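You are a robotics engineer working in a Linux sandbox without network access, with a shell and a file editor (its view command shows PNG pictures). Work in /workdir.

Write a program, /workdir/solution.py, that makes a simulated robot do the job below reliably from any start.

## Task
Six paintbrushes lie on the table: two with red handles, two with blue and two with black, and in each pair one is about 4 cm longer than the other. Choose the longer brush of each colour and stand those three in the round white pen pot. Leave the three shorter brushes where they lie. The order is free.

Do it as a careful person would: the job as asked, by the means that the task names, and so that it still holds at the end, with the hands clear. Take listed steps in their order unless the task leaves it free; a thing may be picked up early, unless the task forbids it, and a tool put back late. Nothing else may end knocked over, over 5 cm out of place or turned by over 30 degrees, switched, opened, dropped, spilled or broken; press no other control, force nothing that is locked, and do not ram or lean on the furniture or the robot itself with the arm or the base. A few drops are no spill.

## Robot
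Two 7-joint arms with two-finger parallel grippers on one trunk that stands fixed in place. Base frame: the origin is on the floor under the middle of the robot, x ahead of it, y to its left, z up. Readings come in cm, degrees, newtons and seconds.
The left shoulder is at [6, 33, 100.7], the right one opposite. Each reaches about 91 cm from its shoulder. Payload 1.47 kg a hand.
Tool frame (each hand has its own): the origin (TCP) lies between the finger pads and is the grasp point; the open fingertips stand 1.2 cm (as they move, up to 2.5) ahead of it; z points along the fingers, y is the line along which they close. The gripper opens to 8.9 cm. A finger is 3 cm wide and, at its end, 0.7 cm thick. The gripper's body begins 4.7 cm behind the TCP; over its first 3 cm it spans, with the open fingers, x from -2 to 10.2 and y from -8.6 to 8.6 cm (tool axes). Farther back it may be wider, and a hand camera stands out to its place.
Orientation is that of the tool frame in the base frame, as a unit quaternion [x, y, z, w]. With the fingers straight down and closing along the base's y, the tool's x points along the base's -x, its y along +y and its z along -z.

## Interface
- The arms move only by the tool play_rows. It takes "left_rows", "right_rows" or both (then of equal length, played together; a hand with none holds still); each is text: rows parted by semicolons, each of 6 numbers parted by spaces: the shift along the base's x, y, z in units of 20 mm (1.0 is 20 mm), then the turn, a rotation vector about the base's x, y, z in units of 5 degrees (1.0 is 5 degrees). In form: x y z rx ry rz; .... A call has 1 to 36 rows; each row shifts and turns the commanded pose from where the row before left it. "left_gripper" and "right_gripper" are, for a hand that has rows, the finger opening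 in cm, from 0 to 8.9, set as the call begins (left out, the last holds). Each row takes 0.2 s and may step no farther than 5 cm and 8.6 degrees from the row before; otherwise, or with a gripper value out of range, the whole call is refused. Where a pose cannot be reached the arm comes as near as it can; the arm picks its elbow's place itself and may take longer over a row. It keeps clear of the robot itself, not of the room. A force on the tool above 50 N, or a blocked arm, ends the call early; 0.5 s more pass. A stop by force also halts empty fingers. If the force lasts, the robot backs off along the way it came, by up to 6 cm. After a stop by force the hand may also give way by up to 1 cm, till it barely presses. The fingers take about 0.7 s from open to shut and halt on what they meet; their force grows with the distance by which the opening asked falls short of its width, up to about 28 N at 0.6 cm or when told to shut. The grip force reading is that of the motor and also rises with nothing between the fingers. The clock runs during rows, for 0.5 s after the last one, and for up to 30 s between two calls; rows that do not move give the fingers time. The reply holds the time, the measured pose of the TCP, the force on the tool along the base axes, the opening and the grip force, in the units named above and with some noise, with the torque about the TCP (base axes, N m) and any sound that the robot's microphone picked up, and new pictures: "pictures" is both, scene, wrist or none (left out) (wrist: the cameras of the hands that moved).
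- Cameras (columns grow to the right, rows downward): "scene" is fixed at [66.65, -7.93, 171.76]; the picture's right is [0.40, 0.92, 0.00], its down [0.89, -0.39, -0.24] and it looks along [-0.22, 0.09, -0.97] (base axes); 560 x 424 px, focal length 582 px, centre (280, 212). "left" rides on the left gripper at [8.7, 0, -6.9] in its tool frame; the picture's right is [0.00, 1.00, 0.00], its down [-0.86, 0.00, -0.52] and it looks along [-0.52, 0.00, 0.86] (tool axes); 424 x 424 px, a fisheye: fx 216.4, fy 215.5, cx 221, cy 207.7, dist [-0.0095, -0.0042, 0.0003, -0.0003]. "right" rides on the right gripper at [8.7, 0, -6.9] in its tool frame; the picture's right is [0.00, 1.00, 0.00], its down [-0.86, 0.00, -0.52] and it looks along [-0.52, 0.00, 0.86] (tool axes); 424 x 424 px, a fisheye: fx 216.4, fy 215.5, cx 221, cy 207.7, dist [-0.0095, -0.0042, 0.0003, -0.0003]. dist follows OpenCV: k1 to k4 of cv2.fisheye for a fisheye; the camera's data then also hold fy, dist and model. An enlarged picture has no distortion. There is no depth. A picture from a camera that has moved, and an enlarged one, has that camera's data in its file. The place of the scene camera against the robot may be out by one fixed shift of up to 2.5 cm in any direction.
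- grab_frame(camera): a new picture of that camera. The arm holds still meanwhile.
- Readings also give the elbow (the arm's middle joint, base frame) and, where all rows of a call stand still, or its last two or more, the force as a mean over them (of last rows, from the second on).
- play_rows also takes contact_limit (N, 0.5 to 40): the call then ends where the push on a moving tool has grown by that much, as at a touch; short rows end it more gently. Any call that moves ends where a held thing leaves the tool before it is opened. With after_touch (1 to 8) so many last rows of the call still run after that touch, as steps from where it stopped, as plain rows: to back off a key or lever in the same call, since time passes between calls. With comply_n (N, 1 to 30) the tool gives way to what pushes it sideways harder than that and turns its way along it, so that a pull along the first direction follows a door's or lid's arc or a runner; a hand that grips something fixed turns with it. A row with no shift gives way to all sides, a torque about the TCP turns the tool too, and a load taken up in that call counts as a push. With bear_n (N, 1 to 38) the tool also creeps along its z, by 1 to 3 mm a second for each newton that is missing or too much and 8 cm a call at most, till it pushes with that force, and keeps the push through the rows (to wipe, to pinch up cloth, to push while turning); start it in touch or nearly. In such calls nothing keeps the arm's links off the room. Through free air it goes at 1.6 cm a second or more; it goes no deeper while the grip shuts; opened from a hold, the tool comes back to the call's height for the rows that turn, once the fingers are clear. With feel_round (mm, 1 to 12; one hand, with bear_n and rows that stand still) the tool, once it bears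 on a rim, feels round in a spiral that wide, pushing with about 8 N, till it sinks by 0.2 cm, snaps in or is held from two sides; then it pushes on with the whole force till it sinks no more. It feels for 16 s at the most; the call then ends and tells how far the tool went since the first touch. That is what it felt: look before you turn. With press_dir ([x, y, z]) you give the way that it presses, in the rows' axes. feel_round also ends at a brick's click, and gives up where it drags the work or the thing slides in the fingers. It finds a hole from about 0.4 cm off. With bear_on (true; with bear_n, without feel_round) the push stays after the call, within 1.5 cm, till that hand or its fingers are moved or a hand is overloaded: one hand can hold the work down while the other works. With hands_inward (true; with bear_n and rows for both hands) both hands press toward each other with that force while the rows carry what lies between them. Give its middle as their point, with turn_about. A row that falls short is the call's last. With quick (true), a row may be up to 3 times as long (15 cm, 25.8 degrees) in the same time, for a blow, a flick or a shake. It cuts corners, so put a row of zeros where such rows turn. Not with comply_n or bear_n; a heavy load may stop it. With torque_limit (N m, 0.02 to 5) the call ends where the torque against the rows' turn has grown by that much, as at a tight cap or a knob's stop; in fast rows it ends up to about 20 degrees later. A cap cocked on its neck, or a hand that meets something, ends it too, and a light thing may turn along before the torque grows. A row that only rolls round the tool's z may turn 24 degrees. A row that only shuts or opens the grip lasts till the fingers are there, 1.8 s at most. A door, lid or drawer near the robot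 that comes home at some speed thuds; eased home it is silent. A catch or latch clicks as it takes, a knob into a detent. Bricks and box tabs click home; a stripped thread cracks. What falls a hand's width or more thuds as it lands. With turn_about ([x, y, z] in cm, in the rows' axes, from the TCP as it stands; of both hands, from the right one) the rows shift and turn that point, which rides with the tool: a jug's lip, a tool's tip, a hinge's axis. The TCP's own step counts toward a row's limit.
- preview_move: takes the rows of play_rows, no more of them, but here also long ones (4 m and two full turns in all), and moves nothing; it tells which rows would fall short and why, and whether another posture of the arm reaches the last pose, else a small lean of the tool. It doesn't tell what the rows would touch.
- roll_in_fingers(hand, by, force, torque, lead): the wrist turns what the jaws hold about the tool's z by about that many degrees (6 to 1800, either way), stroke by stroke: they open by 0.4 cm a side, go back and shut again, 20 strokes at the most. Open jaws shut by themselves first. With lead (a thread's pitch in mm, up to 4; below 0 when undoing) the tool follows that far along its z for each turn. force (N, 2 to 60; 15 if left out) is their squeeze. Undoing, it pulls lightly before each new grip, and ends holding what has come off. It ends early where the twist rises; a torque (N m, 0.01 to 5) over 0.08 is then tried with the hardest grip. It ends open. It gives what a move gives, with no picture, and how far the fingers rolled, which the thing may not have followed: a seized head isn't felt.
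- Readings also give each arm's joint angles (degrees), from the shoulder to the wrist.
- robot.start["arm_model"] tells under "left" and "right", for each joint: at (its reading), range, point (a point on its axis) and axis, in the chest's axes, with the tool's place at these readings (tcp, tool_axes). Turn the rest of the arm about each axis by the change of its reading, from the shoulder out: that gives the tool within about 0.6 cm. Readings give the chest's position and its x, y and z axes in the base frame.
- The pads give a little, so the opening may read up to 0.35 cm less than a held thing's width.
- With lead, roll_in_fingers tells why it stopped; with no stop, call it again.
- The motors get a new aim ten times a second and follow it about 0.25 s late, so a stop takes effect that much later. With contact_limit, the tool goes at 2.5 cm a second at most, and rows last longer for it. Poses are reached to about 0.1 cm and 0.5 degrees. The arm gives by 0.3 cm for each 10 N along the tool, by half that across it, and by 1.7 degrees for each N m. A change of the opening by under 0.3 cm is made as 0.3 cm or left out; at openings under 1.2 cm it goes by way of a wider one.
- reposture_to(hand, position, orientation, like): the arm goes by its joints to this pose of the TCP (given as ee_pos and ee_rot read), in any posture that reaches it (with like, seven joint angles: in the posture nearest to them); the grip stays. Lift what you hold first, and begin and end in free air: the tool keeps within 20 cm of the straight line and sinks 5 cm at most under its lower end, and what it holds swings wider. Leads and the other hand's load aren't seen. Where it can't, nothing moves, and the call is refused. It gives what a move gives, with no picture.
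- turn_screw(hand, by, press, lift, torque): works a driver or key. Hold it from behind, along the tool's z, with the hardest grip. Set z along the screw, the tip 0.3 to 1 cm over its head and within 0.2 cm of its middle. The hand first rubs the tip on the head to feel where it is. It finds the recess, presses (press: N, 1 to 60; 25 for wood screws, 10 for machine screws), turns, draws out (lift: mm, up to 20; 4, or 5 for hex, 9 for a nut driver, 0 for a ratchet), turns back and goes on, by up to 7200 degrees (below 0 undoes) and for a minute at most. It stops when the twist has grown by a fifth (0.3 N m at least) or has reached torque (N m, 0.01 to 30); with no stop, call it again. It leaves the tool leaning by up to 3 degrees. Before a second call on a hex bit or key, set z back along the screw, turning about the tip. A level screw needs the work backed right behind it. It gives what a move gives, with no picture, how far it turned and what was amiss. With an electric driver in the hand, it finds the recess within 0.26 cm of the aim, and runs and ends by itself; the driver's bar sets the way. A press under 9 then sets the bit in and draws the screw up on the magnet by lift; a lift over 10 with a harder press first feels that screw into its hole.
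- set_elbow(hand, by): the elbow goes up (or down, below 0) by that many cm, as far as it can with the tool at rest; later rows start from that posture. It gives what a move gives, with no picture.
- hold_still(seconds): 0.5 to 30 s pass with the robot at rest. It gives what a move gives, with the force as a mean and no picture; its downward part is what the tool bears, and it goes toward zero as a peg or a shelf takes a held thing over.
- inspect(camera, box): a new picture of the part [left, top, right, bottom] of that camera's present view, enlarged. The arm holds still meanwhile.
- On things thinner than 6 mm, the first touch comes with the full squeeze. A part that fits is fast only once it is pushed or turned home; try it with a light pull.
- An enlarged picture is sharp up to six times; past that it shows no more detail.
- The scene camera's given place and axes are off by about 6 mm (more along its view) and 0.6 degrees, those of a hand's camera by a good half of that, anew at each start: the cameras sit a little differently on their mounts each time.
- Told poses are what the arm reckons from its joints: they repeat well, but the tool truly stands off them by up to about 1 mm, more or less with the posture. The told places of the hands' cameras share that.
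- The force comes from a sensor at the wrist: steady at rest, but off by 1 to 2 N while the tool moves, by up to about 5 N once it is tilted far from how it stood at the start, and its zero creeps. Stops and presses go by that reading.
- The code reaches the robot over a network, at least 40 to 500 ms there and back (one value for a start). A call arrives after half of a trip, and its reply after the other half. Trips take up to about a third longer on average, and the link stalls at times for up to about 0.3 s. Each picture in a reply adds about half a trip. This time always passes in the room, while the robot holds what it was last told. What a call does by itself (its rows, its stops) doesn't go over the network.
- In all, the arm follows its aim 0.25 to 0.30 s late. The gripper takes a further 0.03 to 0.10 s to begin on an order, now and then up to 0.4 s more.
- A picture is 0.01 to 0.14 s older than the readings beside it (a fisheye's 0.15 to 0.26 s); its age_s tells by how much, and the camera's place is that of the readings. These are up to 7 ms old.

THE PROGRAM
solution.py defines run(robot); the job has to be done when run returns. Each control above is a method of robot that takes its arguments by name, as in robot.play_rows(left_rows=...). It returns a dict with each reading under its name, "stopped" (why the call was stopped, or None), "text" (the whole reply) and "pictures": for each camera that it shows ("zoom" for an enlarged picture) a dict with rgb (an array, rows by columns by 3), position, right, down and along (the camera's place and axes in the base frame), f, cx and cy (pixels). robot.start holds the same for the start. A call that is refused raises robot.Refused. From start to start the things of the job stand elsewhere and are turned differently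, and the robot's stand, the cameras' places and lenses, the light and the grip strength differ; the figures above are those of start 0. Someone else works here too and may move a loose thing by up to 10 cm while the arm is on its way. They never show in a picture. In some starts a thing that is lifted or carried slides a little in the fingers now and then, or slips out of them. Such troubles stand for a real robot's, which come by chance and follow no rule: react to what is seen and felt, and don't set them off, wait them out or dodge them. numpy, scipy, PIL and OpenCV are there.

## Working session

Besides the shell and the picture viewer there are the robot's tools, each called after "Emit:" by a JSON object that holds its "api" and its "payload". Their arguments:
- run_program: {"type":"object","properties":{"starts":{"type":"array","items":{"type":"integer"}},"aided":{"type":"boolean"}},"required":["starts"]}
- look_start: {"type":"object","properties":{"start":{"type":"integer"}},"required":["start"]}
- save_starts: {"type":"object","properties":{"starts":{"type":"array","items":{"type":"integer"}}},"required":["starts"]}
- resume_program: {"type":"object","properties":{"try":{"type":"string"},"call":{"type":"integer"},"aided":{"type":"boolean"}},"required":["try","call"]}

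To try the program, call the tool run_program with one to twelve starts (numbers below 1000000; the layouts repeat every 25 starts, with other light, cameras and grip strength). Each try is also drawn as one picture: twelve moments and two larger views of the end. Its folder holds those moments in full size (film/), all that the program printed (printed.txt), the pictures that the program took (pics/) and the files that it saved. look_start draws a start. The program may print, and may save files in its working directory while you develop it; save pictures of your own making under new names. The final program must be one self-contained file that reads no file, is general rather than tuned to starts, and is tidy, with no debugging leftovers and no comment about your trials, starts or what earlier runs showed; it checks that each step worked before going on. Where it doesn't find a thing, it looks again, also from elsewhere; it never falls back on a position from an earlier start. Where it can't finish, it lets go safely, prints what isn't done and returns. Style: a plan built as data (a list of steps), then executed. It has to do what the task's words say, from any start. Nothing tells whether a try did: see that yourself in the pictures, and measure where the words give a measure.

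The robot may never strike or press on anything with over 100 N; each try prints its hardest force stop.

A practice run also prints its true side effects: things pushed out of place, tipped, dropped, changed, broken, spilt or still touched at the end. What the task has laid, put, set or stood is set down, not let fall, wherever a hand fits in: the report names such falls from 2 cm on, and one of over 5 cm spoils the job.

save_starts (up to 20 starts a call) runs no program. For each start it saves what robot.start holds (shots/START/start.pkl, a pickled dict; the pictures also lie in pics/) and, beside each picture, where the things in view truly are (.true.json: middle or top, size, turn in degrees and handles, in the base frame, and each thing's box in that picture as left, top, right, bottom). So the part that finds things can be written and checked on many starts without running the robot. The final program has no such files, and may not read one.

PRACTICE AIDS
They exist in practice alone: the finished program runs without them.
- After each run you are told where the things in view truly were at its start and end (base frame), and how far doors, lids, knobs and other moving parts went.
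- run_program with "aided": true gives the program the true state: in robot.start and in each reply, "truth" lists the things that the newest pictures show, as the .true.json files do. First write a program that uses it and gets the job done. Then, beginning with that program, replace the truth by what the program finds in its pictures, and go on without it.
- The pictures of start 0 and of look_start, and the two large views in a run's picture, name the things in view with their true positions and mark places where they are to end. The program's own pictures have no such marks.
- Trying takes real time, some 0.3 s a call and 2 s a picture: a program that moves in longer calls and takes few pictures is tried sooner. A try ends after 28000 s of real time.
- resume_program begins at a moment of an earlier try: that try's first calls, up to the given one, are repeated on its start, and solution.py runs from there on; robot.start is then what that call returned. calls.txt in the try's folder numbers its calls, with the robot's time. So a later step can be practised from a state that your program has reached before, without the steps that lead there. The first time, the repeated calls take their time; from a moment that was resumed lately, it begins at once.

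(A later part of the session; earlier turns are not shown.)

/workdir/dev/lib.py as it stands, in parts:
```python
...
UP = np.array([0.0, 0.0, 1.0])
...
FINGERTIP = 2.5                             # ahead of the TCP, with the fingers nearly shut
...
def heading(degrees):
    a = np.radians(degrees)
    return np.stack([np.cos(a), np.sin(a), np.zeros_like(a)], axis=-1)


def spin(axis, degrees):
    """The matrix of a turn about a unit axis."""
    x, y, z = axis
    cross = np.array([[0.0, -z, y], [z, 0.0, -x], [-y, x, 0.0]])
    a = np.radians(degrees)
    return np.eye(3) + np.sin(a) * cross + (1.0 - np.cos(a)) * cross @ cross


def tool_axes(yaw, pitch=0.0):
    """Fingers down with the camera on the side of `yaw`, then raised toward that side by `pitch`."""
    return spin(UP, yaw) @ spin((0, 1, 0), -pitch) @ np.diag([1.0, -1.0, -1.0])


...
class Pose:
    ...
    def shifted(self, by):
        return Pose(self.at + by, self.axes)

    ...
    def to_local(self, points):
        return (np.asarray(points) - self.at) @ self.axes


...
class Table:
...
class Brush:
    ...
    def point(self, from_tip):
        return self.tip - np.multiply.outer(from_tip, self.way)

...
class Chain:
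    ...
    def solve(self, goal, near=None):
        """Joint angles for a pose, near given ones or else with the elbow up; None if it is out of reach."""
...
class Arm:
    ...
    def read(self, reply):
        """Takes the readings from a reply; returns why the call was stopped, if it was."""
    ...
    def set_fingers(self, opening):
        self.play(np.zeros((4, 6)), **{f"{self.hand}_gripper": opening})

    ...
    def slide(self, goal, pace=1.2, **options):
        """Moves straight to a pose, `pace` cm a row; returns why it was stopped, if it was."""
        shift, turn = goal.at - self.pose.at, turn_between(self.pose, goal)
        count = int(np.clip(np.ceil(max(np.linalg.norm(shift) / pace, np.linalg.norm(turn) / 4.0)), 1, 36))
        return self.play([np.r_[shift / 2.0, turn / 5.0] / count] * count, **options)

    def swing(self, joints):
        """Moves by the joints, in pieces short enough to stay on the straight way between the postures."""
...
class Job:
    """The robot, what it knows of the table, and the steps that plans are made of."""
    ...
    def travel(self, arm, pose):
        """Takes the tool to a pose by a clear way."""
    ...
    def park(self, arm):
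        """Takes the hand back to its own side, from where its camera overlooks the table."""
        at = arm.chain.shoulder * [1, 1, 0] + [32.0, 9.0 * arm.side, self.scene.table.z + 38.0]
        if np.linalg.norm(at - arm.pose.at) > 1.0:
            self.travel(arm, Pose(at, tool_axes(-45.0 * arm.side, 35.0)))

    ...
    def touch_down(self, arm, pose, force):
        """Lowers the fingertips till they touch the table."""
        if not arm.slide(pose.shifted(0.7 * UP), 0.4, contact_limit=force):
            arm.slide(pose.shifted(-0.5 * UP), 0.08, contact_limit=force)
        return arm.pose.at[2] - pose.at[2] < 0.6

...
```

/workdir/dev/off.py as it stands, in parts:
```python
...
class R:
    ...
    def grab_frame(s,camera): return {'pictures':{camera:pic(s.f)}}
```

```bash
cd /workdir && cat > dev/x_grip.py <<'EOF'

def run(robot):
    import json, random
    job = Job(robot); arm = job.arms['right']
    job.scene.table = Table(76.0, np.array([[50., 90], [-40, 40]]))
    job.park(job.arms['left'])
    arm.set_fingers(2.4)
    out = []
    def truth(at):
        ts = [t for t in robot.grab_frame(camera='right')['truth'] if t['name'] == 'art brush']
        return min(ts, key=lambda t: np.linalg.norm(np.array(t['centre']) - at))
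    def inhand():
        if arm.gap < 0.2: return None
        t = truth(arm.pose.at); return [*arm.pose.to_local(t['centre'])[[0, 2]].round(2), round(np.degrees(np.arcsin(min(1, (np.ptp(t['foot_top_z']) - 1) / 22.5)))), t['tilt']]
    # layout 10
    for name, at, yaw, away in (('b', [61.0, 10.0, 76.5], -90., -25), ('c', [55.0, 4.7, 76.5], -96., -31), ('a', [71.7, 9.7, 76.5], 62., -37)):
        at = np.array(at)
        cases = [(p, g) for p in PLACES for g in GRIPS]; random.shuffle(cases)
        for k, (place, grip) in enumerate([(7.6, 0)] + cases + [(7.6, 0)]):
            b = Brush('x', at * [1, 1, 0] + 76.35 * UP + 11.25 * heading(yaw), heading(yaw), 22.5, 2.9)
            for pitch in (0, 16, 25, 35):
                axes = tool_axes(yaw, pitch)
                pose = Pose(b.point(place) - axes @ [-1.2 * np.sign(pitch), 0.0, FINGERTIP - 0.35], axes)
                if arm.chain.solve(pose.shifted(6 * UP)) is not None: break
            job.travel(arm, pose.shifted(5 * UP)); arm.slide(pose.shifted(1.5 * UP))
            job.touch_down(arm, pose, 4.0)
            arm.set_fingers(grip); rec = [name, place, grip, pitch, arm.gap, inhand()]
            arm.slide(arm.pose.shifted(6 * UP), 0.8); rec.append(inhand())
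            home = Pose(np.array([62., away, 78.5]) + (11.25 - place) * heading(0.), tool_axes(0, pitch))
            for p in ([] if k == 0 else [Pose(home.at + [-4, 3, 6], tool_axes(100)), Pose(home.at + [6, -3, 6], tool_axes(-40))]) + [home.shifted(6 * UP)]:
                if arm.gap > 0.2:
                    try:
                        if k == 0:
                            arm.slide(arm.pose.shifted([-5, -3, 12])); arm.swing(arm.chain.solve(p.shifted(12 * UP)))
                        arm.swing(arm.chain.solve(p))
                    except Setback: pass
            rec.append(inhand()); out.append(rec); json.dump(out, open('grip.json', 'w'))
            if arm.gap > 0.2:
                arm.slide(home.shifted(1.5 * UP)); job.touch_down(arm, home, 4.0)
            arm.set_fingers(2.4); ref = arm.pose.at * [1, 1, 0] + 76.5 * UP; arm.slide(Pose(ref + 15 * UP, arm.pose.axes))
            t = truth(ref); at = np.array(t['centre']); yaw = t['yaw']
        break
EOF
python3 - <<'EOF'
s=open('/workdir/dev/x_grip.py').read()
# one brush per try, chosen by the camera noise of the start; it is worked on the free right part of the table
s=s.replace("""in (('b', [61.0, 10.0, 76.5], -90., -25), ('c', [55.0, 4.7, 76.5], -96., -31), ('a', [71.7, 9.7, 76.5], 62., -37)):""","""in [WHICH]:""")
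open('/workdir/dev/x_grip.py','w').write(s)
EOF
cat dev/lib.py dev/x_grip.py > solution.py; cat >> solution.py <<'EOF'
WHICH = ('red', [71.7, 9.7, 76.5], 62., -33)
PLACES = (5.0, 6.0, 6.8, 7.6, 8.4, 9.2, 10.0, 10.8, 12.0, 14.0); GRIPS = (0.0, 0.0, 0.7)
EOF
cat > dev/gs.py <<'EOF'
import json,glob,sys,collections
R=collections.defaultdict(list)
for pat in sys.argv[1:]:
  for f in sorted(glob.glob('/workdir/runs/%s_*/grip.json'%pat)):
    for name,place,grip,pitch,gap,a,b,c in json.load(open(f)):
        R[name,place,grip].append('L' if b is None else 'S' if c is None else '%d'%c[2]+('*' if abs(c[0]-a[0])>0.35 else ''))
        R[name,place,'gap']=[str(gap)]
    for k in R: R[k].append('|')
for n,p in sorted({k[:2] for k in R}): print(n,p,*['  %s: %s'%(k[2],' '.join(v)) for k,v in sorted(R.items(),key=str) if k[:2]==(n,p)])
EOF
```

```text
(no output)
```

Emit:
{"api": "run_program", "payload": {"starts": [10,35,60], "aided": true}}

```text
start 10: the program ran to its end; ended at 1066 s after 604 calls; force stops 0; side effects: none; picture: runs/015_start10/film.png
truly, at the start (base frame, cm): art brush middle [71.7, 9.7, 76.5], turned 62.0 degrees; pen pot middle [66.9, -8.3, 80.9], turned 121.0 degrees; art brush middle [61.0, 10.0, 76.5], turned -90.0 degrees; art brush middle [55.0, 4.7, 76.5], turned -96.0 degrees
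truly, at the end (base frame, cm): art brush middle [62.0, -33.1, 76.5], turned 0.0 degrees; pen pot middle [66.9, -8.3, 80.9], turned 121.0 degrees; art brush middle [61.0, 10.0, 76.5], turned -90.0 degrees; art brush middle [55.0, 4.7, 76.5], turned -96.0 degrees; paper ball middle [78.0, -48.0, 77.5], turned -70.0 degrees; blank card middle [83.5, -15.0, 76.0], turned -93.0 degrees; ink pad middle [98.0, -47.0, 76.8], turned -90.0 degrees; paint tin middle [98.5, -18.0, 76.6], turned -90.0 degrees; blue paintbrush middle [53.0, 31.8, 76.3], turned 0.0 degrees; red paintbrush middle [60.0, 31.8, 76.4], turned 0.0 degrees

start 35: the program ran to its end; ended at 1160 s after 613 calls; force stops 0; side effects: none; picture: runs/015_start35/film.png
truly, at the start (base frame, cm): art brush middle [71.7, 9.7, 76.5], turned 62.0 degrees; pen pot middle [66.9, -8.3, 80.9], turned 121.0 degrees; art brush middle [61.0, 10.0, 76.5], turned -90.0 degrees; art brush middle [55.0, 4.7, 76.5], turned -96.0 degrees; blue paintbrush middle [53.0, 31.8, 76.3], turned 0.0 degrees
truly, at the end (base frame, cm): art brush middle [62.0, -33.0, 76.5], turned 0.0 degrees; pen pot middle [66.9, -8.3, 80.9], turned 121.0 degrees; art brush middle [61.0, 10.0, 76.5], turned -90.0 degrees; art brush middle [55.0, 4.7, 76.5], turned -96.0 degrees; paper ball middle [78.0, -48.0, 77.5], turned -70.0 degrees; blank card middle [83.5, -15.0, 76.0], turned -93.0 degrees; red paint pan middle [96.5, -21.8, 76.6], turned -10.0 degrees; ink pad middle [98.0, -47.0, 76.8], turned -90.0 degrees; yellow paint pan middle [96.5, -18.0, 76.6], turned -50.0 degrees; mixing dish middle [100.0, -32.0, 76.9], turned -90.0 degrees; orange paint pan middle [96.5, -14.2, 76.6], turned -90.0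 degrees; paint tin middle [98.5, -18.0, 76.6], turned -90.0 degrees; green paint pan middle [100.5, -21.8, 76.6], turned 110.0 degrees; blue paint pan middle [100.5, -18.0, 76.6], turned 70.0 degrees; blue paintbrush middle [53.0, 31.8, 76.3], turned 0.0 degrees; red paintbrush middle [60.0, 31.8, 76.4], turned 0.0 degrees

start 60: the program crashed; ended at 70 s after 37 calls; force stops 0; side effects: brush pot was pushed out of place; brush pot is still touched; picture: runs/015_start60/film.png
truly, at the start (base frame, cm): art brush middle [71.7, 9.7, 76.5], turned 62.0 degrees; pen pot middle [66.9, -8.3, 80.9], turned 121.0 degrees; art brush middle [61.0, 10.0, 76.5], turned -90.0 degrees; art brush middle [55.0, 4.7, 76.5], turned -96.0 degrees; blue paintbrush middle [53.0, 31.8, 76.3], turned 0.0 degrees
truly, at the end (base frame, cm): art brush middle [71.9, 8.5, 76.4], turned 64.0 degrees; pen pot middle [52.4, 1.5, 80.9], turned 4.0 degrees; art brush middle [61.0, 10.0, 76.5], turned -90.0 degrees; art brush middle [52.4, 7.8, 76.5], turned -135.0 degrees; blank card middle [83.5, -15.0, 76.0], turned -93.0 degrees; blue paintbrush middle [53.0, 31.8, 76.3], turned 0.0 degrees; red paintbrush middle [60.0, 31.8, 76.4], turned 0.0 degrees; black paintbrush middle [67.0, 31.8, 76.5], turned 0.0 degrees; painted fox card middle [93.0, 17.0, 76.0], turned -92.0 degrees; orange paint pan middle [96.5, -14.2, 76.6], turned -90.0 degrees
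truly, parts that move: spray button slides from 0 (shut) to 5 (open) mm: -0 at the start, -0 to -0 on the way, -0 at the end
Traceback (most recent call last):
  File "solution.py", line 1342, in run
    job.travel(arm, pose.shifted(5 * UP)); arm.slide(pose.shifted(1.5 * UP))
    ~~~~~~~~~~^^^^^^^^^^^^^^^^^^^^^^^^^^^
  File "solution.py", line 945, in travel
    arm.swing(joints)
    ~~~~~~~~~^^^^^^^^
  File "solution.py", line 711, in swing
    raise Setback(f"the {self.hand} arm didn't arrive")
<run_path>.Setback: the right arm didn't arrive
```

```bash
cd /workdir && python3 dev/gs.py 015
```

```text
red 5.0   gap: 0.78 | |   0.0: L 0 | 0 0 | |   0.7: 0 | 0 | |
red 6.0   gap: 0.84 | |   0.0: 1 1 | 0 0 | |   0.7: 0 | 0 | |
red 6.8   gap: 0.87 | |   0.0: 0 0 | 0 0 | |   0.7: 0 | 0 | |
red 7.6   gap: 0.83 |   0: 0 0 0 0 | 0 0 0 0 | L |   0.7: 0 | 0 | |
red 8.4   gap: 0.93 | |   0.0: 0 1 | 0 0 | |   0.7: 0 | 0 | |
red 9.2   gap: 0.93 | |   0.0: 0 1 | 1 0 | |   0.7: 0 | 0 | |
red 10.0   gap: 0.93 | |   0.0: 0 0 | 0 0 | |   0.7: 0 | 0 | |
red 10.8   gap: 0.87 | |   0.0: 0 0 | 0 0 | |   0.7: 0 | 0 | |
red 12.0   gap: 0.8 |   0.0: 0 0 | 1 0 | |   0.7: 0 | 0 | 0* |
red 14.0   gap: 0.78 | |   0.0: 0 1 | 0 0 | |   0.7: 0 | 0 | |
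```

```bash
cd /workdir && cat > dev/x_grip.py <<'EOF'

def run(robot):
    import json, random
    job = Job(robot); arm = job.arms['right']
    job.scene.table = Table(76.0, np.array([[50., 90], [-40, 40]])); job.scene.pot = np.array([66.9, -8.3, 76.])
    job.park(job.arms['left'])
    arm.set_fingers(2.4)
    out = []
    def truth(at):
        ts = [t for t in robot.grab_frame(camera='right')['truth'] if t['name'] == 'art brush']
        return min(ts, key=lambda t: np.linalg.norm(np.array(t['centre']) - at))
    def inhand():
        if arm.gap < 0.2: return None
        t = truth(arm.pose.at); return [*arm.pose.to_local(t['centre'])[[0, 2]].round(2), round(np.degrees(np.arcsin(min(1, (np.ptp(t['foot_top_z']) - 1) / 22.5)))), t['tilt']]
    name, at, yaw = random.SystemRandom().choice(WHICH)
    at = np.array(at)
    cases = list(CASES); random.SystemRandom().shuffle(cases)
    for k, case in enumerate([(10.0, 0, 0, 0)] * 2 + cases):
        place, roll, pitch, press = case
        b = Brush('x', at * [1, 1, 0] + 76.35 * UP + 11.25 * heading(yaw), heading(yaw), 22.5, 2.9)
        for roll in (roll, 9, -9):
            axes = spin(b.way, roll) @ tool_axes(yaw, pitch)
            pose = Pose(b.point(place) - axes @ [-1.2 * np.sign(pitch), random.uniform(-0.3, 0.3), FINGERTIP - 0.35], axes)
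            if arm.chain.solve(pose.shifted(6 * UP)) is not None: break
        job.travel(arm, pose.shifted(5 * UP)); arm.slide(pose.shifted(1.5 * UP))
        job.touch_down(arm, pose, 4.0)
        if press: arm.slide(arm.pose.shifted(-press * UP))
        r = robot.play_rows(right_rows='0 0 0 0 0 0;' * 3 + '0 0 0 0 0 0', right_gripper=0); arm.read(r)
        rec = [name, case, arm.gap, r['right_contact_force'][2], inhand()]
        arm.slide(arm.pose.shifted(6 * UP), 0.8); rec.append(inhand())
        home = Pose(np.array([62., -33, 78.5]) + (11.25 - place) * heading(0.), spin(heading(0.), roll) @ tool_axes(0, pitch))
        for p in ([] if at[1] > -20 else [Pose(home.at + [-4, 3, 6], spin(UP, 80) @ home.axes), Pose(home.at + [4, -3, 6], spin(UP, -40) @ home.axes)]) + [home.shifted(6 * UP)]:
            if arm.gap > 0.2:
                try: job.travel(arm, p)
                except Setback: pass
        rec.append(inhand()); out.append(rec); json.dump(out, open('grip.json', 'w'))
        if arm.gap > 0.2:
            arm.slide(home.shifted(1.5 * UP)); job.touch_down(arm, home, 4.0)
        arm.set_fingers(2.4); ref = arm.pose.at * [1, 1, 0] + 76.5 * UP; arm.slide(Pose(ref + [-3, 0, 16], arm.pose.axes))
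        t = truth(ref); at = np.array(t['centre']); yaw = t['yaw']
    job.park(arm)
EOF
cat dev/lib.py dev/x_grip.py > solution.py; cat >> solution.py <<'EOF'
WHICH = [('red', [71.7, 9.7, 76.5], 62.), ('blue', [61.0, 10.0, 76.5], -90.)]
CASES = [(7.6, r, p, q) for r, p in ((0, 0), (2, 0), (-4, 0), (4, 0), (9, 0), (0, 8), (0, -8), (0, 16), (0, -16), (0, 25), (0, 40)) for q in (0, 0.25)] * 2
EOF
cat > dev/gs.py <<'EOF'
import json,glob,sys,collections
R=collections.defaultdict(list)
for pat in sys.argv[1:]:
  for f in sorted(glob.glob('/workdir/runs/%s_*/grip.json'%pat)):
    D=json.load(open(f)); print(f[14:25],D[0][0],len(D),'rolls',[d[4][3] for d in D[::4] if d[4]],'force',max(d[3] for d in D))
    for name,case,gap,force,a,b,c in D:
        R[tuple(case)].append('-' if a is None else 'L' if b is None else 'S' if c is None else '%d'%c[2]+('*' if abs(c[0]-a[0])>0.35 else ''))
    for k in R: R[k].append('|')
for k in sorted(R): print(k,*R[k])
EOF
```

```text
(no output)
```

Emit:
{"api": "run_program", "payload": {"starts": [10,35,60,85], "aided": true}}

```text
start 10: the program ran to its end; ended at 1738 s after 1052 calls; force stops 0; side effects: none; picture: runs/016_start10/film.png
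truly, at the start (base frame, cm): art brush middle [71.7, 9.7, 76.5], turned 62.0 degrees; pen pot middle [66.9, -8.3, 80.9], turned 121.0 degrees; art brush middle [61.0, 10.0, 76.5], turned -90.0 degrees; art brush middle [55.0, 4.7, 76.5], turned -96.0 degrees
truly, at the end (base frame, cm): art brush middle [71.7, 9.7, 76.5], turned 62.0 degrees; pen pot middle [66.9, -8.3, 80.9], turned 121.0 degrees; art brush middle [61.9, -33.2, 76.5], turned 0.0 degrees; art brush middle [55.0, 4.7, 76.5], turned -96.0 degrees; blue paintbrush middle [53.0, 31.8, 76.3], turned 0.0 degrees; red paintbrush middle [60.0, 31.8, 76.4], turned 0.0 degrees

start 35: the program crashed; ended at 8 s after 4 calls; force stops 0; side effects: none; picture: runs/016_start35/film.png
truly, at the start (base frame, cm): art brush middle [71.7, 9.7, 76.5], turned 62.0 degrees; pen pot middle [66.9, -8.3, 80.9], turned 121.0 degrees; art brush middle [61.0, 10.0, 76.5], turned -90.0 degrees; art brush middle [55.0, 4.7, 76.5], turned -96.0 degrees; blue paintbrush middle [53.0, 31.8, 76.3], turned 0.0 degrees
truly, at the end (base frame, cm): art brush middle [71.7, 9.7, 76.5], turned 62.0 degrees; pen pot middle [66.9, -8.3, 80.9], turned 121.0 degrees; art brush middle [61.0, 10.0, 76.5], turned -90.0 degrees; art brush middle [55.0, 4.7, 76.5], turned -96.0 degrees; blue paintbrush middle [53.0, 31.8, 76.3], turned 0.0 degrees; red paintbrush middle [60.0, 31.8, 76.4], turned 0.0 degrees
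Traceback (most recent call last):
  File "solution.py", line 1342, in run
    job.travel(arm, pose.shifted(5 * UP)); arm.slide(pose.shifted(1.5 * UP))
    ~~~~~~~~~~^^^^^^^^^^^^^^^^^^^^^^^^^^^
  File "solution.py", line 943, in travel
    raise Setback(f"the {arm.hand} arm finds no clear way")
<run_path>.Setback: the right arm finds no clear way

start 60: the program crashed; ended at 8 s after 4 calls; force stops 0; side effects: none; picture: runs/016_start60/film.png
truly, at the start (base frame, cm): art brush middle [71.7, 9.7, 76.5], turned 62.0 degrees; pen pot middle [66.9, -8.3, 80.9], turned 121.0 degrees; art brush middle [61.0, 10.0, 76.5], turned -90.0 degrees; art brush middle [55.0, 4.7, 76.5], turned -96.0 degrees; blue paintbrush middle [53.0, 31.8, 76.3], turned 0.0 degrees
truly, at the end (base frame, cm): art brush middle [71.7, 9.7, 76.5], turned 62.0 degrees; pen pot middle [66.9, -8.3, 80.9], turned 121.0 degrees; art brush middle [61.0, 10.0, 76.5], turned -90.0 degrees; art brush middle [55.0, 4.7, 76.5], turned -96.0 degrees; blue paintbrush middle [53.0, 31.8, 76.3], turned 0.0 degrees; red paintbrush middle [60.0, 31.8, 76.4], turned 0.0 degrees
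Traceback (most recent call last):
  File "solution.py", line 1342, in run
    job.travel(arm, pose.shifted(5 * UP)); arm.slide(pose.shifted(1.5 * UP))
    ~~~~~~~~~~^^^^^^^^^^^^^^^^^^^^^^^^^^^
  File "solution.py", line 943, in travel
    raise Setback(f"the {arm.hand} arm finds no clear way")
<run_path>.Setback: the right arm finds no clear way

start 85: the program crashed; ended at 7 s after 4 calls; force stops 0; side effects: none; picture: runs/016_start85/film.png
truly, at the start (base frame, cm): art brush middle [71.7, 9.7, 76.5], turned 62.0 degrees; pen pot middle [66.9, -8.3, 80.9], turned 121.0 degrees; art brush middle [61.0, 10.0, 76.5], turned -90.0 degrees; art brush middle [55.0, 4.7, 76.5], turned -96.0 degrees; blue paintbrush middle [53.0, 31.8, 76.3], turned 0.0 degrees; red paintbrush middle [60.0, 31.8, 76.4], turned 0.0 degrees
truly, at the end (base frame, cm): art brush middle [71.7, 9.7, 76.5], turned 62.0 degrees; pen pot middle [66.9, -8.3, 80.9], turned 121.0 degrees; art brush middle [61.0, 10.0, 76.5], turned -90.0 degrees; art brush middle [55.0, 4.7, 76.5], turned -96.0 degrees; blue paintbrush middle [53.0, 31.8, 76.3], turned 0.0 degrees; red paintbrush middle [60.0, 31.8, 76.4], turned 0.0 degrees
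Traceback (most recent call last):
  File "solution.py", line 1342, in run
    job.travel(arm, pose.shifted(5 * UP)); arm.slide(pose.shifted(1.5 * UP))
    ~~~~~~~~~~^^^^^^^^^^^^^^^^^^^^^^^^^^^
  File "solution.py", line 943, in travel
    raise Setback(f"the {arm.hand} arm finds no clear way")
<run_path>.Setback: the right arm finds no clear way
```

```bash
cd /workdir && python3 dev/gs.py 016
```

```text
016_start10 blue 46 rolls [55, 55, 51, 50, 62, 49, 36, 36, 37, 38, 36] force 5.1
(7.6, -4, 0, 0) 1 2 |
(7.6, -4, 0, 0.25) 2 1 |
(7.6, 0, -16, 0) 1 1 |
(7.6, 0, -16, 0.25) 1 1 |
(7.6, 0, -8, 0) 1 1 |
(7.6, 0, -8, 0.25) 1 1 |
(7.6, 0, 0, 0) 2 2 |
(7.6, 0, 0, 0.25) 1 1 |
(7.6, 0, 8, 0) 1 1 |
(7.6, 0, 8, 0.25) 1 1 |
(7.6, 0, 16, 0) 1 1 |
(7.6, 0, 16, 0.25) 1 1 |
(7.6, 0, 25, 0) 1 1 |
(7.6, 0, 25, 0.25) 2 1 |
(7.6, 0, 40, 0) 1 1 |
(7.6, 0, 40, 0.25) 1 1 |
(7.6, 2, 0, 0) 1 2 |
(7.6, 2, 0, 0.25) 1 1 |
(7.6, 4, 0, 0) 1 1 |
(7.6, 4, 0, 0.25) 1 1 |
(7.6, 9, 0, 0) 1 1 |
(7.6, 9, 0, 0.25) 1 1 |
(10.0, 0, 0, 0) - 1 |
```

```bash
cd /workdir; ls; ls dev; cat dev/build.sh; wc -l dev/*.py
```

```text
data
dev
pics
runs
shots
solution.py
start0
a_geom.py
a_head.py
b_view.py
base.py
build.sh
c_find.py
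collect.py
d_chain.py
e_plan.py
ed.py
ev.py
gs.py
harness.py
hs.sh
kin.py
lib.py
mont.py
mv.sh
off.py
t_black.py
t_cal.py
t_find.py
x_grip.py
#!/bin/bash
# build.sh dev|final
cd /workdir/dev; cat a_head.py b_view.py c_find.py d_chain.py e_plan.py > lib.py
if [ "$1" = final ]; then grep -v '# DEV$' lib.py > ../solution.py; else cat lib.py harness.py > ../solution.py; fi
cd ..; python3 -c "import solution"
   109 dev/a_geom.py
   134 dev/a_head.py
   164 dev/b_view.py
    26 dev/base.py
   259 dev/c_find.py
    26 dev/collect.py
   154 dev/d_chain.py
   606 dev/e_plan.py
     9 dev/ed.py
    19 dev/ev.py
     9 dev/gs.py
    39 dev/harness.py
    16 dev/kin.py
  1317 dev/lib.py
    10 dev/mont.py
    30 dev/off.py
    15 dev/t_black.py
    10 dev/t_cal.py
    18 dev/t_find.py
    41 dev/x_grip.py
  3011 total
```

```bash
cd /workdir/dev; cat a_head.py b_view.py
```

```text
"""Stands the longer red, blue and black paintbrush in the white pen pot, bristles up.

Lengths are in cm and angles in degrees, in the robot's base frame unless said otherwise.
"""
from collections import Counter
from dataclasses import dataclass, field, replace
from itertools import combinations, product

import cv2
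import numpy as np
from scipy import ndimage
from scipy.optimize import least_squares
from scipy.spatial.distance import cdist
from scipy.spatial.transform import Rotation

HANDS = ("left", "right")
COLOURS = ("red", "blue", "black")
UP = np.array([0.0, 0.0, 1.0])
WORK_AREA = ((38.0, 94.0), (-52.0, 60.0))   # what the arms can reach in front of the robot
NEAREST = 33.0                              # the hands stay this far ahead of the trunk

POT_RADIUS, POT_HEIGHT, POT_WALL, POT_FLOOR = 4.0, 9.8, 0.3, 0.4
HANDLE_RADIUS = 0.45
LONGEST_BRUSH = 25.5
LONGER_BY = 4.0
TUFT_STEP = 0.04                            # of the grids on which bristles are measured

CAMERA = np.array([8.7, 0.0, -6.9])         # in the tool's frame
FINGERTIP = 2.5                             # ahead of the TCP, with the fingers nearly shut
HOVER = 6.0                                 # between a pose at the work and the one in free air before it
RELEASE = 1.9                               # the opening that lets a brush go
MOST_PLANS = 30
MOST_FAILURES = 6                           # of one and the same step


class Setback(Exception):
    """A step didn't work; the plan has to be made anew."""


# ---------------------------------------------------------------- geometry

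def unit(v):
    v = np.asarray(v, float)
    return v / np.maximum(np.linalg.norm(v, axis=-1, keepdims=True), 1e-12)


def wrap(degrees):
    return (degrees + 180.0) % 360.0 - 180.0


def bearing(v):
    return float(np.degrees(np.arctan2(v[1], v[0])))


def heading(degrees):
    a = np.radians(degrees)
    return np.stack([np.cos(a), np.sin(a), np.zeros_like(a)], axis=-1)


def spin(axis, degrees):
    """The matrix of a turn about a unit axis."""
    x, y, z = axis
    cross = np.array([[0.0, -z, y], [z, 0.0, -x], [-y, x, 0.0]])
    a = np.radians(degrees)
    return np.eye(3) + np.sin(a) * cross + (1.0 - np.cos(a)) * cross @ cross


def tool_axes(yaw, pitch=0.0):
    """Fingers down with the camera on the side of `yaw`, then raised toward that side by `pitch`."""
    return spin(UP, yaw) @ spin((0, 1, 0), -pitch) @ np.diag([1.0, -1.0, -1.0])


def around(point, reach):
    return (point[0] - reach, point[0] + reach), (point[1] - reach, point[1] + reach)


@dataclass
class Pose:
    at: np.ndarray
    axes: np.ndarray

    def shifted(self, by):
        return Pose(self.at + by, self.axes)

    def inverse(self):
        return Pose(-self.at @ self.axes, self.axes.T)

    def to_base(self, points):
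        return np.asarray(points) @ self.axes.T + self.at

    def to_local(self, points):
        return (np.asarray(points) - self.at) @ self.axes


def turn_between(first, second):
    """The rotation vector from one pose to another."""
    return Rotation.from_matrix(second.axes @ first.axes.T).as_rotvec(degrees=True)


@dataclass
class Table:
    z: float
    area: np.ndarray


@dataclass(eq=False)
class Brush:
    colour: str
    tip: np.ndarray     # the point of the bristles
    way: np.ndarray     # from the handle's end to the tip
    length: float
    tuft: float         # the length of the bristles

    def point(self, from_tip):
        return self.tip - np.multiply.outer(from_tip, self.way)

    @property
    def foot(self):
        return self.point(self.length)

    @property
    def middle(self):
        return self.point(self.length / 2)

    def points(self, count=24):
        return self.point(np.linspace(0.0, self.length, count))

    def moved(self, pose):
        return replace(self, tip=pose.to_base(self.tip), way=pose.axes @ self.way)

    def distance(self, points):
        """From points to the brush's axis."""
        nearest = self.point(np.clip((self.tip - points) @ self.way, 0.0, self.length))
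        return np.linalg.norm(points - nearest, axis=-1)


# ---------------------------------------------------------------- cameras

class View:
    """A picture of a hand's camera, placed with regard to the error of the camera's mount."""

    def __init__(self, picture, mount):
        self.lens = picture
        self.rgb = np.array(picture["rgb"], np.float32)
        self.eye = self.place(picture, mount)

    @staticmethod
    def place(picture, mount):
        told = np.c_[picture["right"], picture["down"], picture["along"]]
        return Pose(picture["position"] + told @ mount[:3],
                    told @ Rotation.from_rotvec(mount[3:], degrees=True).as_matrix())

    def pixels(self, local):
        """Pixels of points given in the camera's axes."""
        lens = self.lens
        if lens.get("model") == "fisheye":
            radius = np.maximum(np.linalg.norm(local[..., :2], axis=-1, keepdims=True), 1e-9)
            angle = np.minimum(np.arctan2(radius, local[..., 2:]), 1.6)
            flat = local[..., :2] / radius * angle * np.polyval([*lens["dist"][::-1], 1.0], angle ** 2)
        else:
            flat = local[..., :2] / np.maximum(local[..., 2:], 1e-2)
        return flat * [lens["f"], lens.get("fy", lens["f"])] + [lens["cx"], lens["cy"]] - 0.5

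    def sample(self, points):
        """Colours at a grid of points, and which of them are in the picture and not behind the hand."""
        local = self.eye.to_local(points)
        pixels = np.clip(self.pixels(local), -9, 9999).astype(np.float32)
        height, width = self.rgb.shape[:2]
        seen = ((pixels > 1.5) & (pixels < [width - 2.5, height - 2.5])).all(axis=-1)
        seen &= (local[..., 1] < 0.05 * local[..., 2]) & (unit(local)[..., 2] > 0.56)
        return cv2.remap(self.rgb, pixels, None, cv2.INTER_LINEAR), seen

    def box_around(self, points):
        """The box to enlarge for a picture of these points."""
        local = self.eye.to_local(points)
        flat = np.clip(local[:, :2] / np.maximum(local[:, 2:], 1.0), -1.5, [1.5, 0.1])
        (x0, y0), (x1, y1) = flat.min(axis=0), flat.max(axis=0)
        a, b, c, d = self.pixels(np.array([[x0, y0, 1], [x1, y0, 1], [x1, y1, 1], [x0, y1, 1]]))
        box = np.array([max(a[0], d[0]), max(a[1], b[1]), min(b[0], c[0]), min(c[1], d[1])])
        height, width = self.rgb.shape[:2]
        return [int(v) for v in np.clip(box + [-1, -1, 3, 3], 0, [width, height] * 2)]


class Sight:
    """What a hand's camera sees from where it stands, in colours relative to the table's."""

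    def __init__(self, robot, hand, mount, table):
        self.robot, self.hand, self.mount = robot, hand, mount
        self.whole = View(robot.grab_frame(camera=hand)["pictures"][hand], mount)
        rgb, seen = self.whole.sample(level_grid(table.area, table.z, 0.5))
        grey = rgb[seen] if seen.sum() > 1000 else self.whole.rgb[100:-100, 100:-100].reshape(-1, 3)
        self.whole.rgb /= np.maximum(np.median(grey, axis=0), 1.0)
        self.parts = []

    def enlarge(self, points, margin=0.0):
        """Adds a sharper picture of the room round these points."""
        box = self.whole.box_around((np.reshape(points, (-1, 1, 3)) + margin * np.r_[np.eye(3), -np.eye(3)])
                                    .reshape(-1, 3))
        if min(box[2] - box[0], box[3] - box[1]) < 12:
            return
        view = View(self.robot.inspect(camera=self.hand, box=box)["pictures"]["zoom"], self.mount)
        lens, (height, width) = view.lens, view.rgb.shape[:2]
        probes = view.eye.to_base(level_grid(((3, width - 3), (3, height - 3)), lens["f"], 4.0)
                                  - [lens["cx"], lens["cy"], 0])
        (known, seen), (new, _) = self.whole.sample(probes), view.sample(probes)
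        if seen.sum() > 50:
            view.rgb *= known[seen].mean(axis=0) / np.maximum(new[seen].mean(axis=0), 1.0)
            self.parts = sorted(self.parts + [view], key=lambda v: v.lens["f"])

    def cover(self, area, z):
        """Adds sharper pictures of a level area, tile by tile."""
        xs, ys = (np.linspace(low, high, int(np.ceil((high - low) / 30.0)) + 1) for low, high in area)
        for x0, x1 in zip(xs, xs[1:]):
            for y0, y1 in zip(ys, ys[1:]):
                self.enlarge([[x, y, z] for x in (x0, x1) for y in (y0, y1)], 0.5)

    def sample(self, points):
        """As View.sample, each point from the sharpest picture that shows it."""
        rgb, seen = self.whole.sample(points)
        x, y, z = np.moveaxis(self.whole.eye.to_local(points), -1, 0).astype(np.float32)
        x, y = x / np.maximum(z, 0.01), y / np.maximum(z, 0.01)
        for view in self.parts:
            f, cx, cy = (np.float32(view.lens[name]) for name in ("f", "cx", "cy"))
            u, v = x * f + cx - 0.5, y * f + cy - 0.5
            shown = (u > 1.5) & (v > 1.5) & (u < view.rgb.shape[1] - 2.5) & (v < view.rgb.shape[0] - 2.5)
            if shown.any():
                np.copyto(rgb, cv2.remap(view.rgb, u, v, cv2.INTER_LINEAR), where=shown[..., None])
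        rgb[~seen] = 1.0
        return rgb, seen


def level_grid(area, z, step):
    (x0, x1), (y0, y1) = area
    x, y = np.meshgrid(np.arange(x0, x1, step), np.arange(y0, y1, step), indexing="ij")
    return np.stack([x, y, np.full_like(x, z)], axis=-1)


def between_fingers(shots):
    """A point midway between the fingertips, in the camera's axes: where its pictures mirror themselves."""
    across = np.arange(-3.2, 3.21, 0.02)
    grid = strip(np.array([1.5, 0.0, 2.0]), UP, np.arange(0.0, 1.5, 0.05), across, (-1, 0, 0))
    grey = 0.0
    for picture, tool in shots:
        view = View(picture, np.zeros(6))
        rgb, _ = view.sample(tool.to_base(grid))
        grey += rgb.mean(axis=-1) / rgb.mean() / len(shots)
    slopes = ndimage.gaussian_filter1d(np.log(grey + 0.1), 3.0, axis=1, order=1)
    mirrored = -sum(np.convolve(slope, slope, "same") for slope in slopes) * (np.abs(across) < 2.0)
    return view.eye.to_local(tool.to_base([1.5, across[np.argmax(mirrored)] / 2, 1.2]))


def calibrate(shots, guess):
    """The table and each camera's mount error, from each hand's pictures and the tool's poses at them."""
    step = 0.15
    sift, grid, marks = cv2.SIFT_create(1500, contrastThreshold=0.015), level_grid(WORK_AREA, guess, step), []
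    for hand, picture in [(hand, picture) for hand in HANDS for picture, _ in shots[hand]]:
        view = View(picture, np.zeros(6))
        rgb, seen = view.sample(grid)
        grey = rgb.mean(axis=-1)
        grey = np.clip(grey * 100.0 / np.median(grey[seen]), 0, 255).astype(np.uint8)
        spots, codes = sift.detectAndCompute(grey, ndimage.binary_erosion(seen, iterations=8).astype(np.uint8))
        if len(spots) > 20:
            points = grid[0, 0] + step * np.array([[spot.pt[1] - 0.25, spot.pt[0] - 0.25, 0.0] for spot in spots])
            marks.append((HANDS.index(hand), picture, view.eye.to_local(points), codes))
    pairs = []
    for (i, first, rays, codes), (j, second, other_rays, other_codes) in combinations(marks, 2):
        good = [a for a, b in cv2.BFMatcher().knnMatch(codes, other_codes, 2) if a.distance < 0.75 * b.distance]
        pairs.append(((i, first, rays[[m.queryIdx for m in good]]),
                      (j, second, other_rays[[m.trainIdx for m in good]])))
    if not pairs:
        raise Setback("the cameras show no table")

    def landings(values, side):
        places = []
        for camera, picture, rays in (pair[side] for pair in pairs):
            eye = View.place(picture, values[1:].reshape(2, 6)[camera])
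            rays = rays @ eye.axes.T
            places.append(eye.at[:2] + rays[:, :2] * (values[0] - eye.at[2]) / rays[:, 2:])
        return np.concatenate(places)

    def gaps(values):
        return landings(values, 0) - landings(values, 1)

    def misfit(values):
        aside = [tool.to_local(View.place(picture, mount).to_base(middle))[1]
                 for (picture, tool, middle), mount in zip(fingers, values[1:].reshape(2, 6))]
        return np.r_[gaps(values)[keep].ravel() / 0.15, np.divide(aside, 0.01), values[1:] / 0.3]

    fingers = [(*shots[hand][0], between_fingers(shots[hand])) for hand in HANDS]
    values = max((np.r_[z, np.zeros(12)] for z in np.arange(guess - 15, guess + 15, 0.25)),
                 key=lambda v: np.sum(np.linalg.norm(gaps(v), axis=1) < 1.0))
    for within in (2.0, 0.3):
        keep = np.linalg.norm(gaps(values), axis=1) < within
        if keep.sum() < 60:
            raise Setback("the cameras don't agree on the table")
        values = least_squares(misfit, values, loss="soft_l1").x
    area = np.percentile(landings(values, 0)[keep], [0.5, 99.5], axis=0).T
    return Table(values[0], area), dict(zip(HANDS, values[1:].reshape(2, 6)))
```

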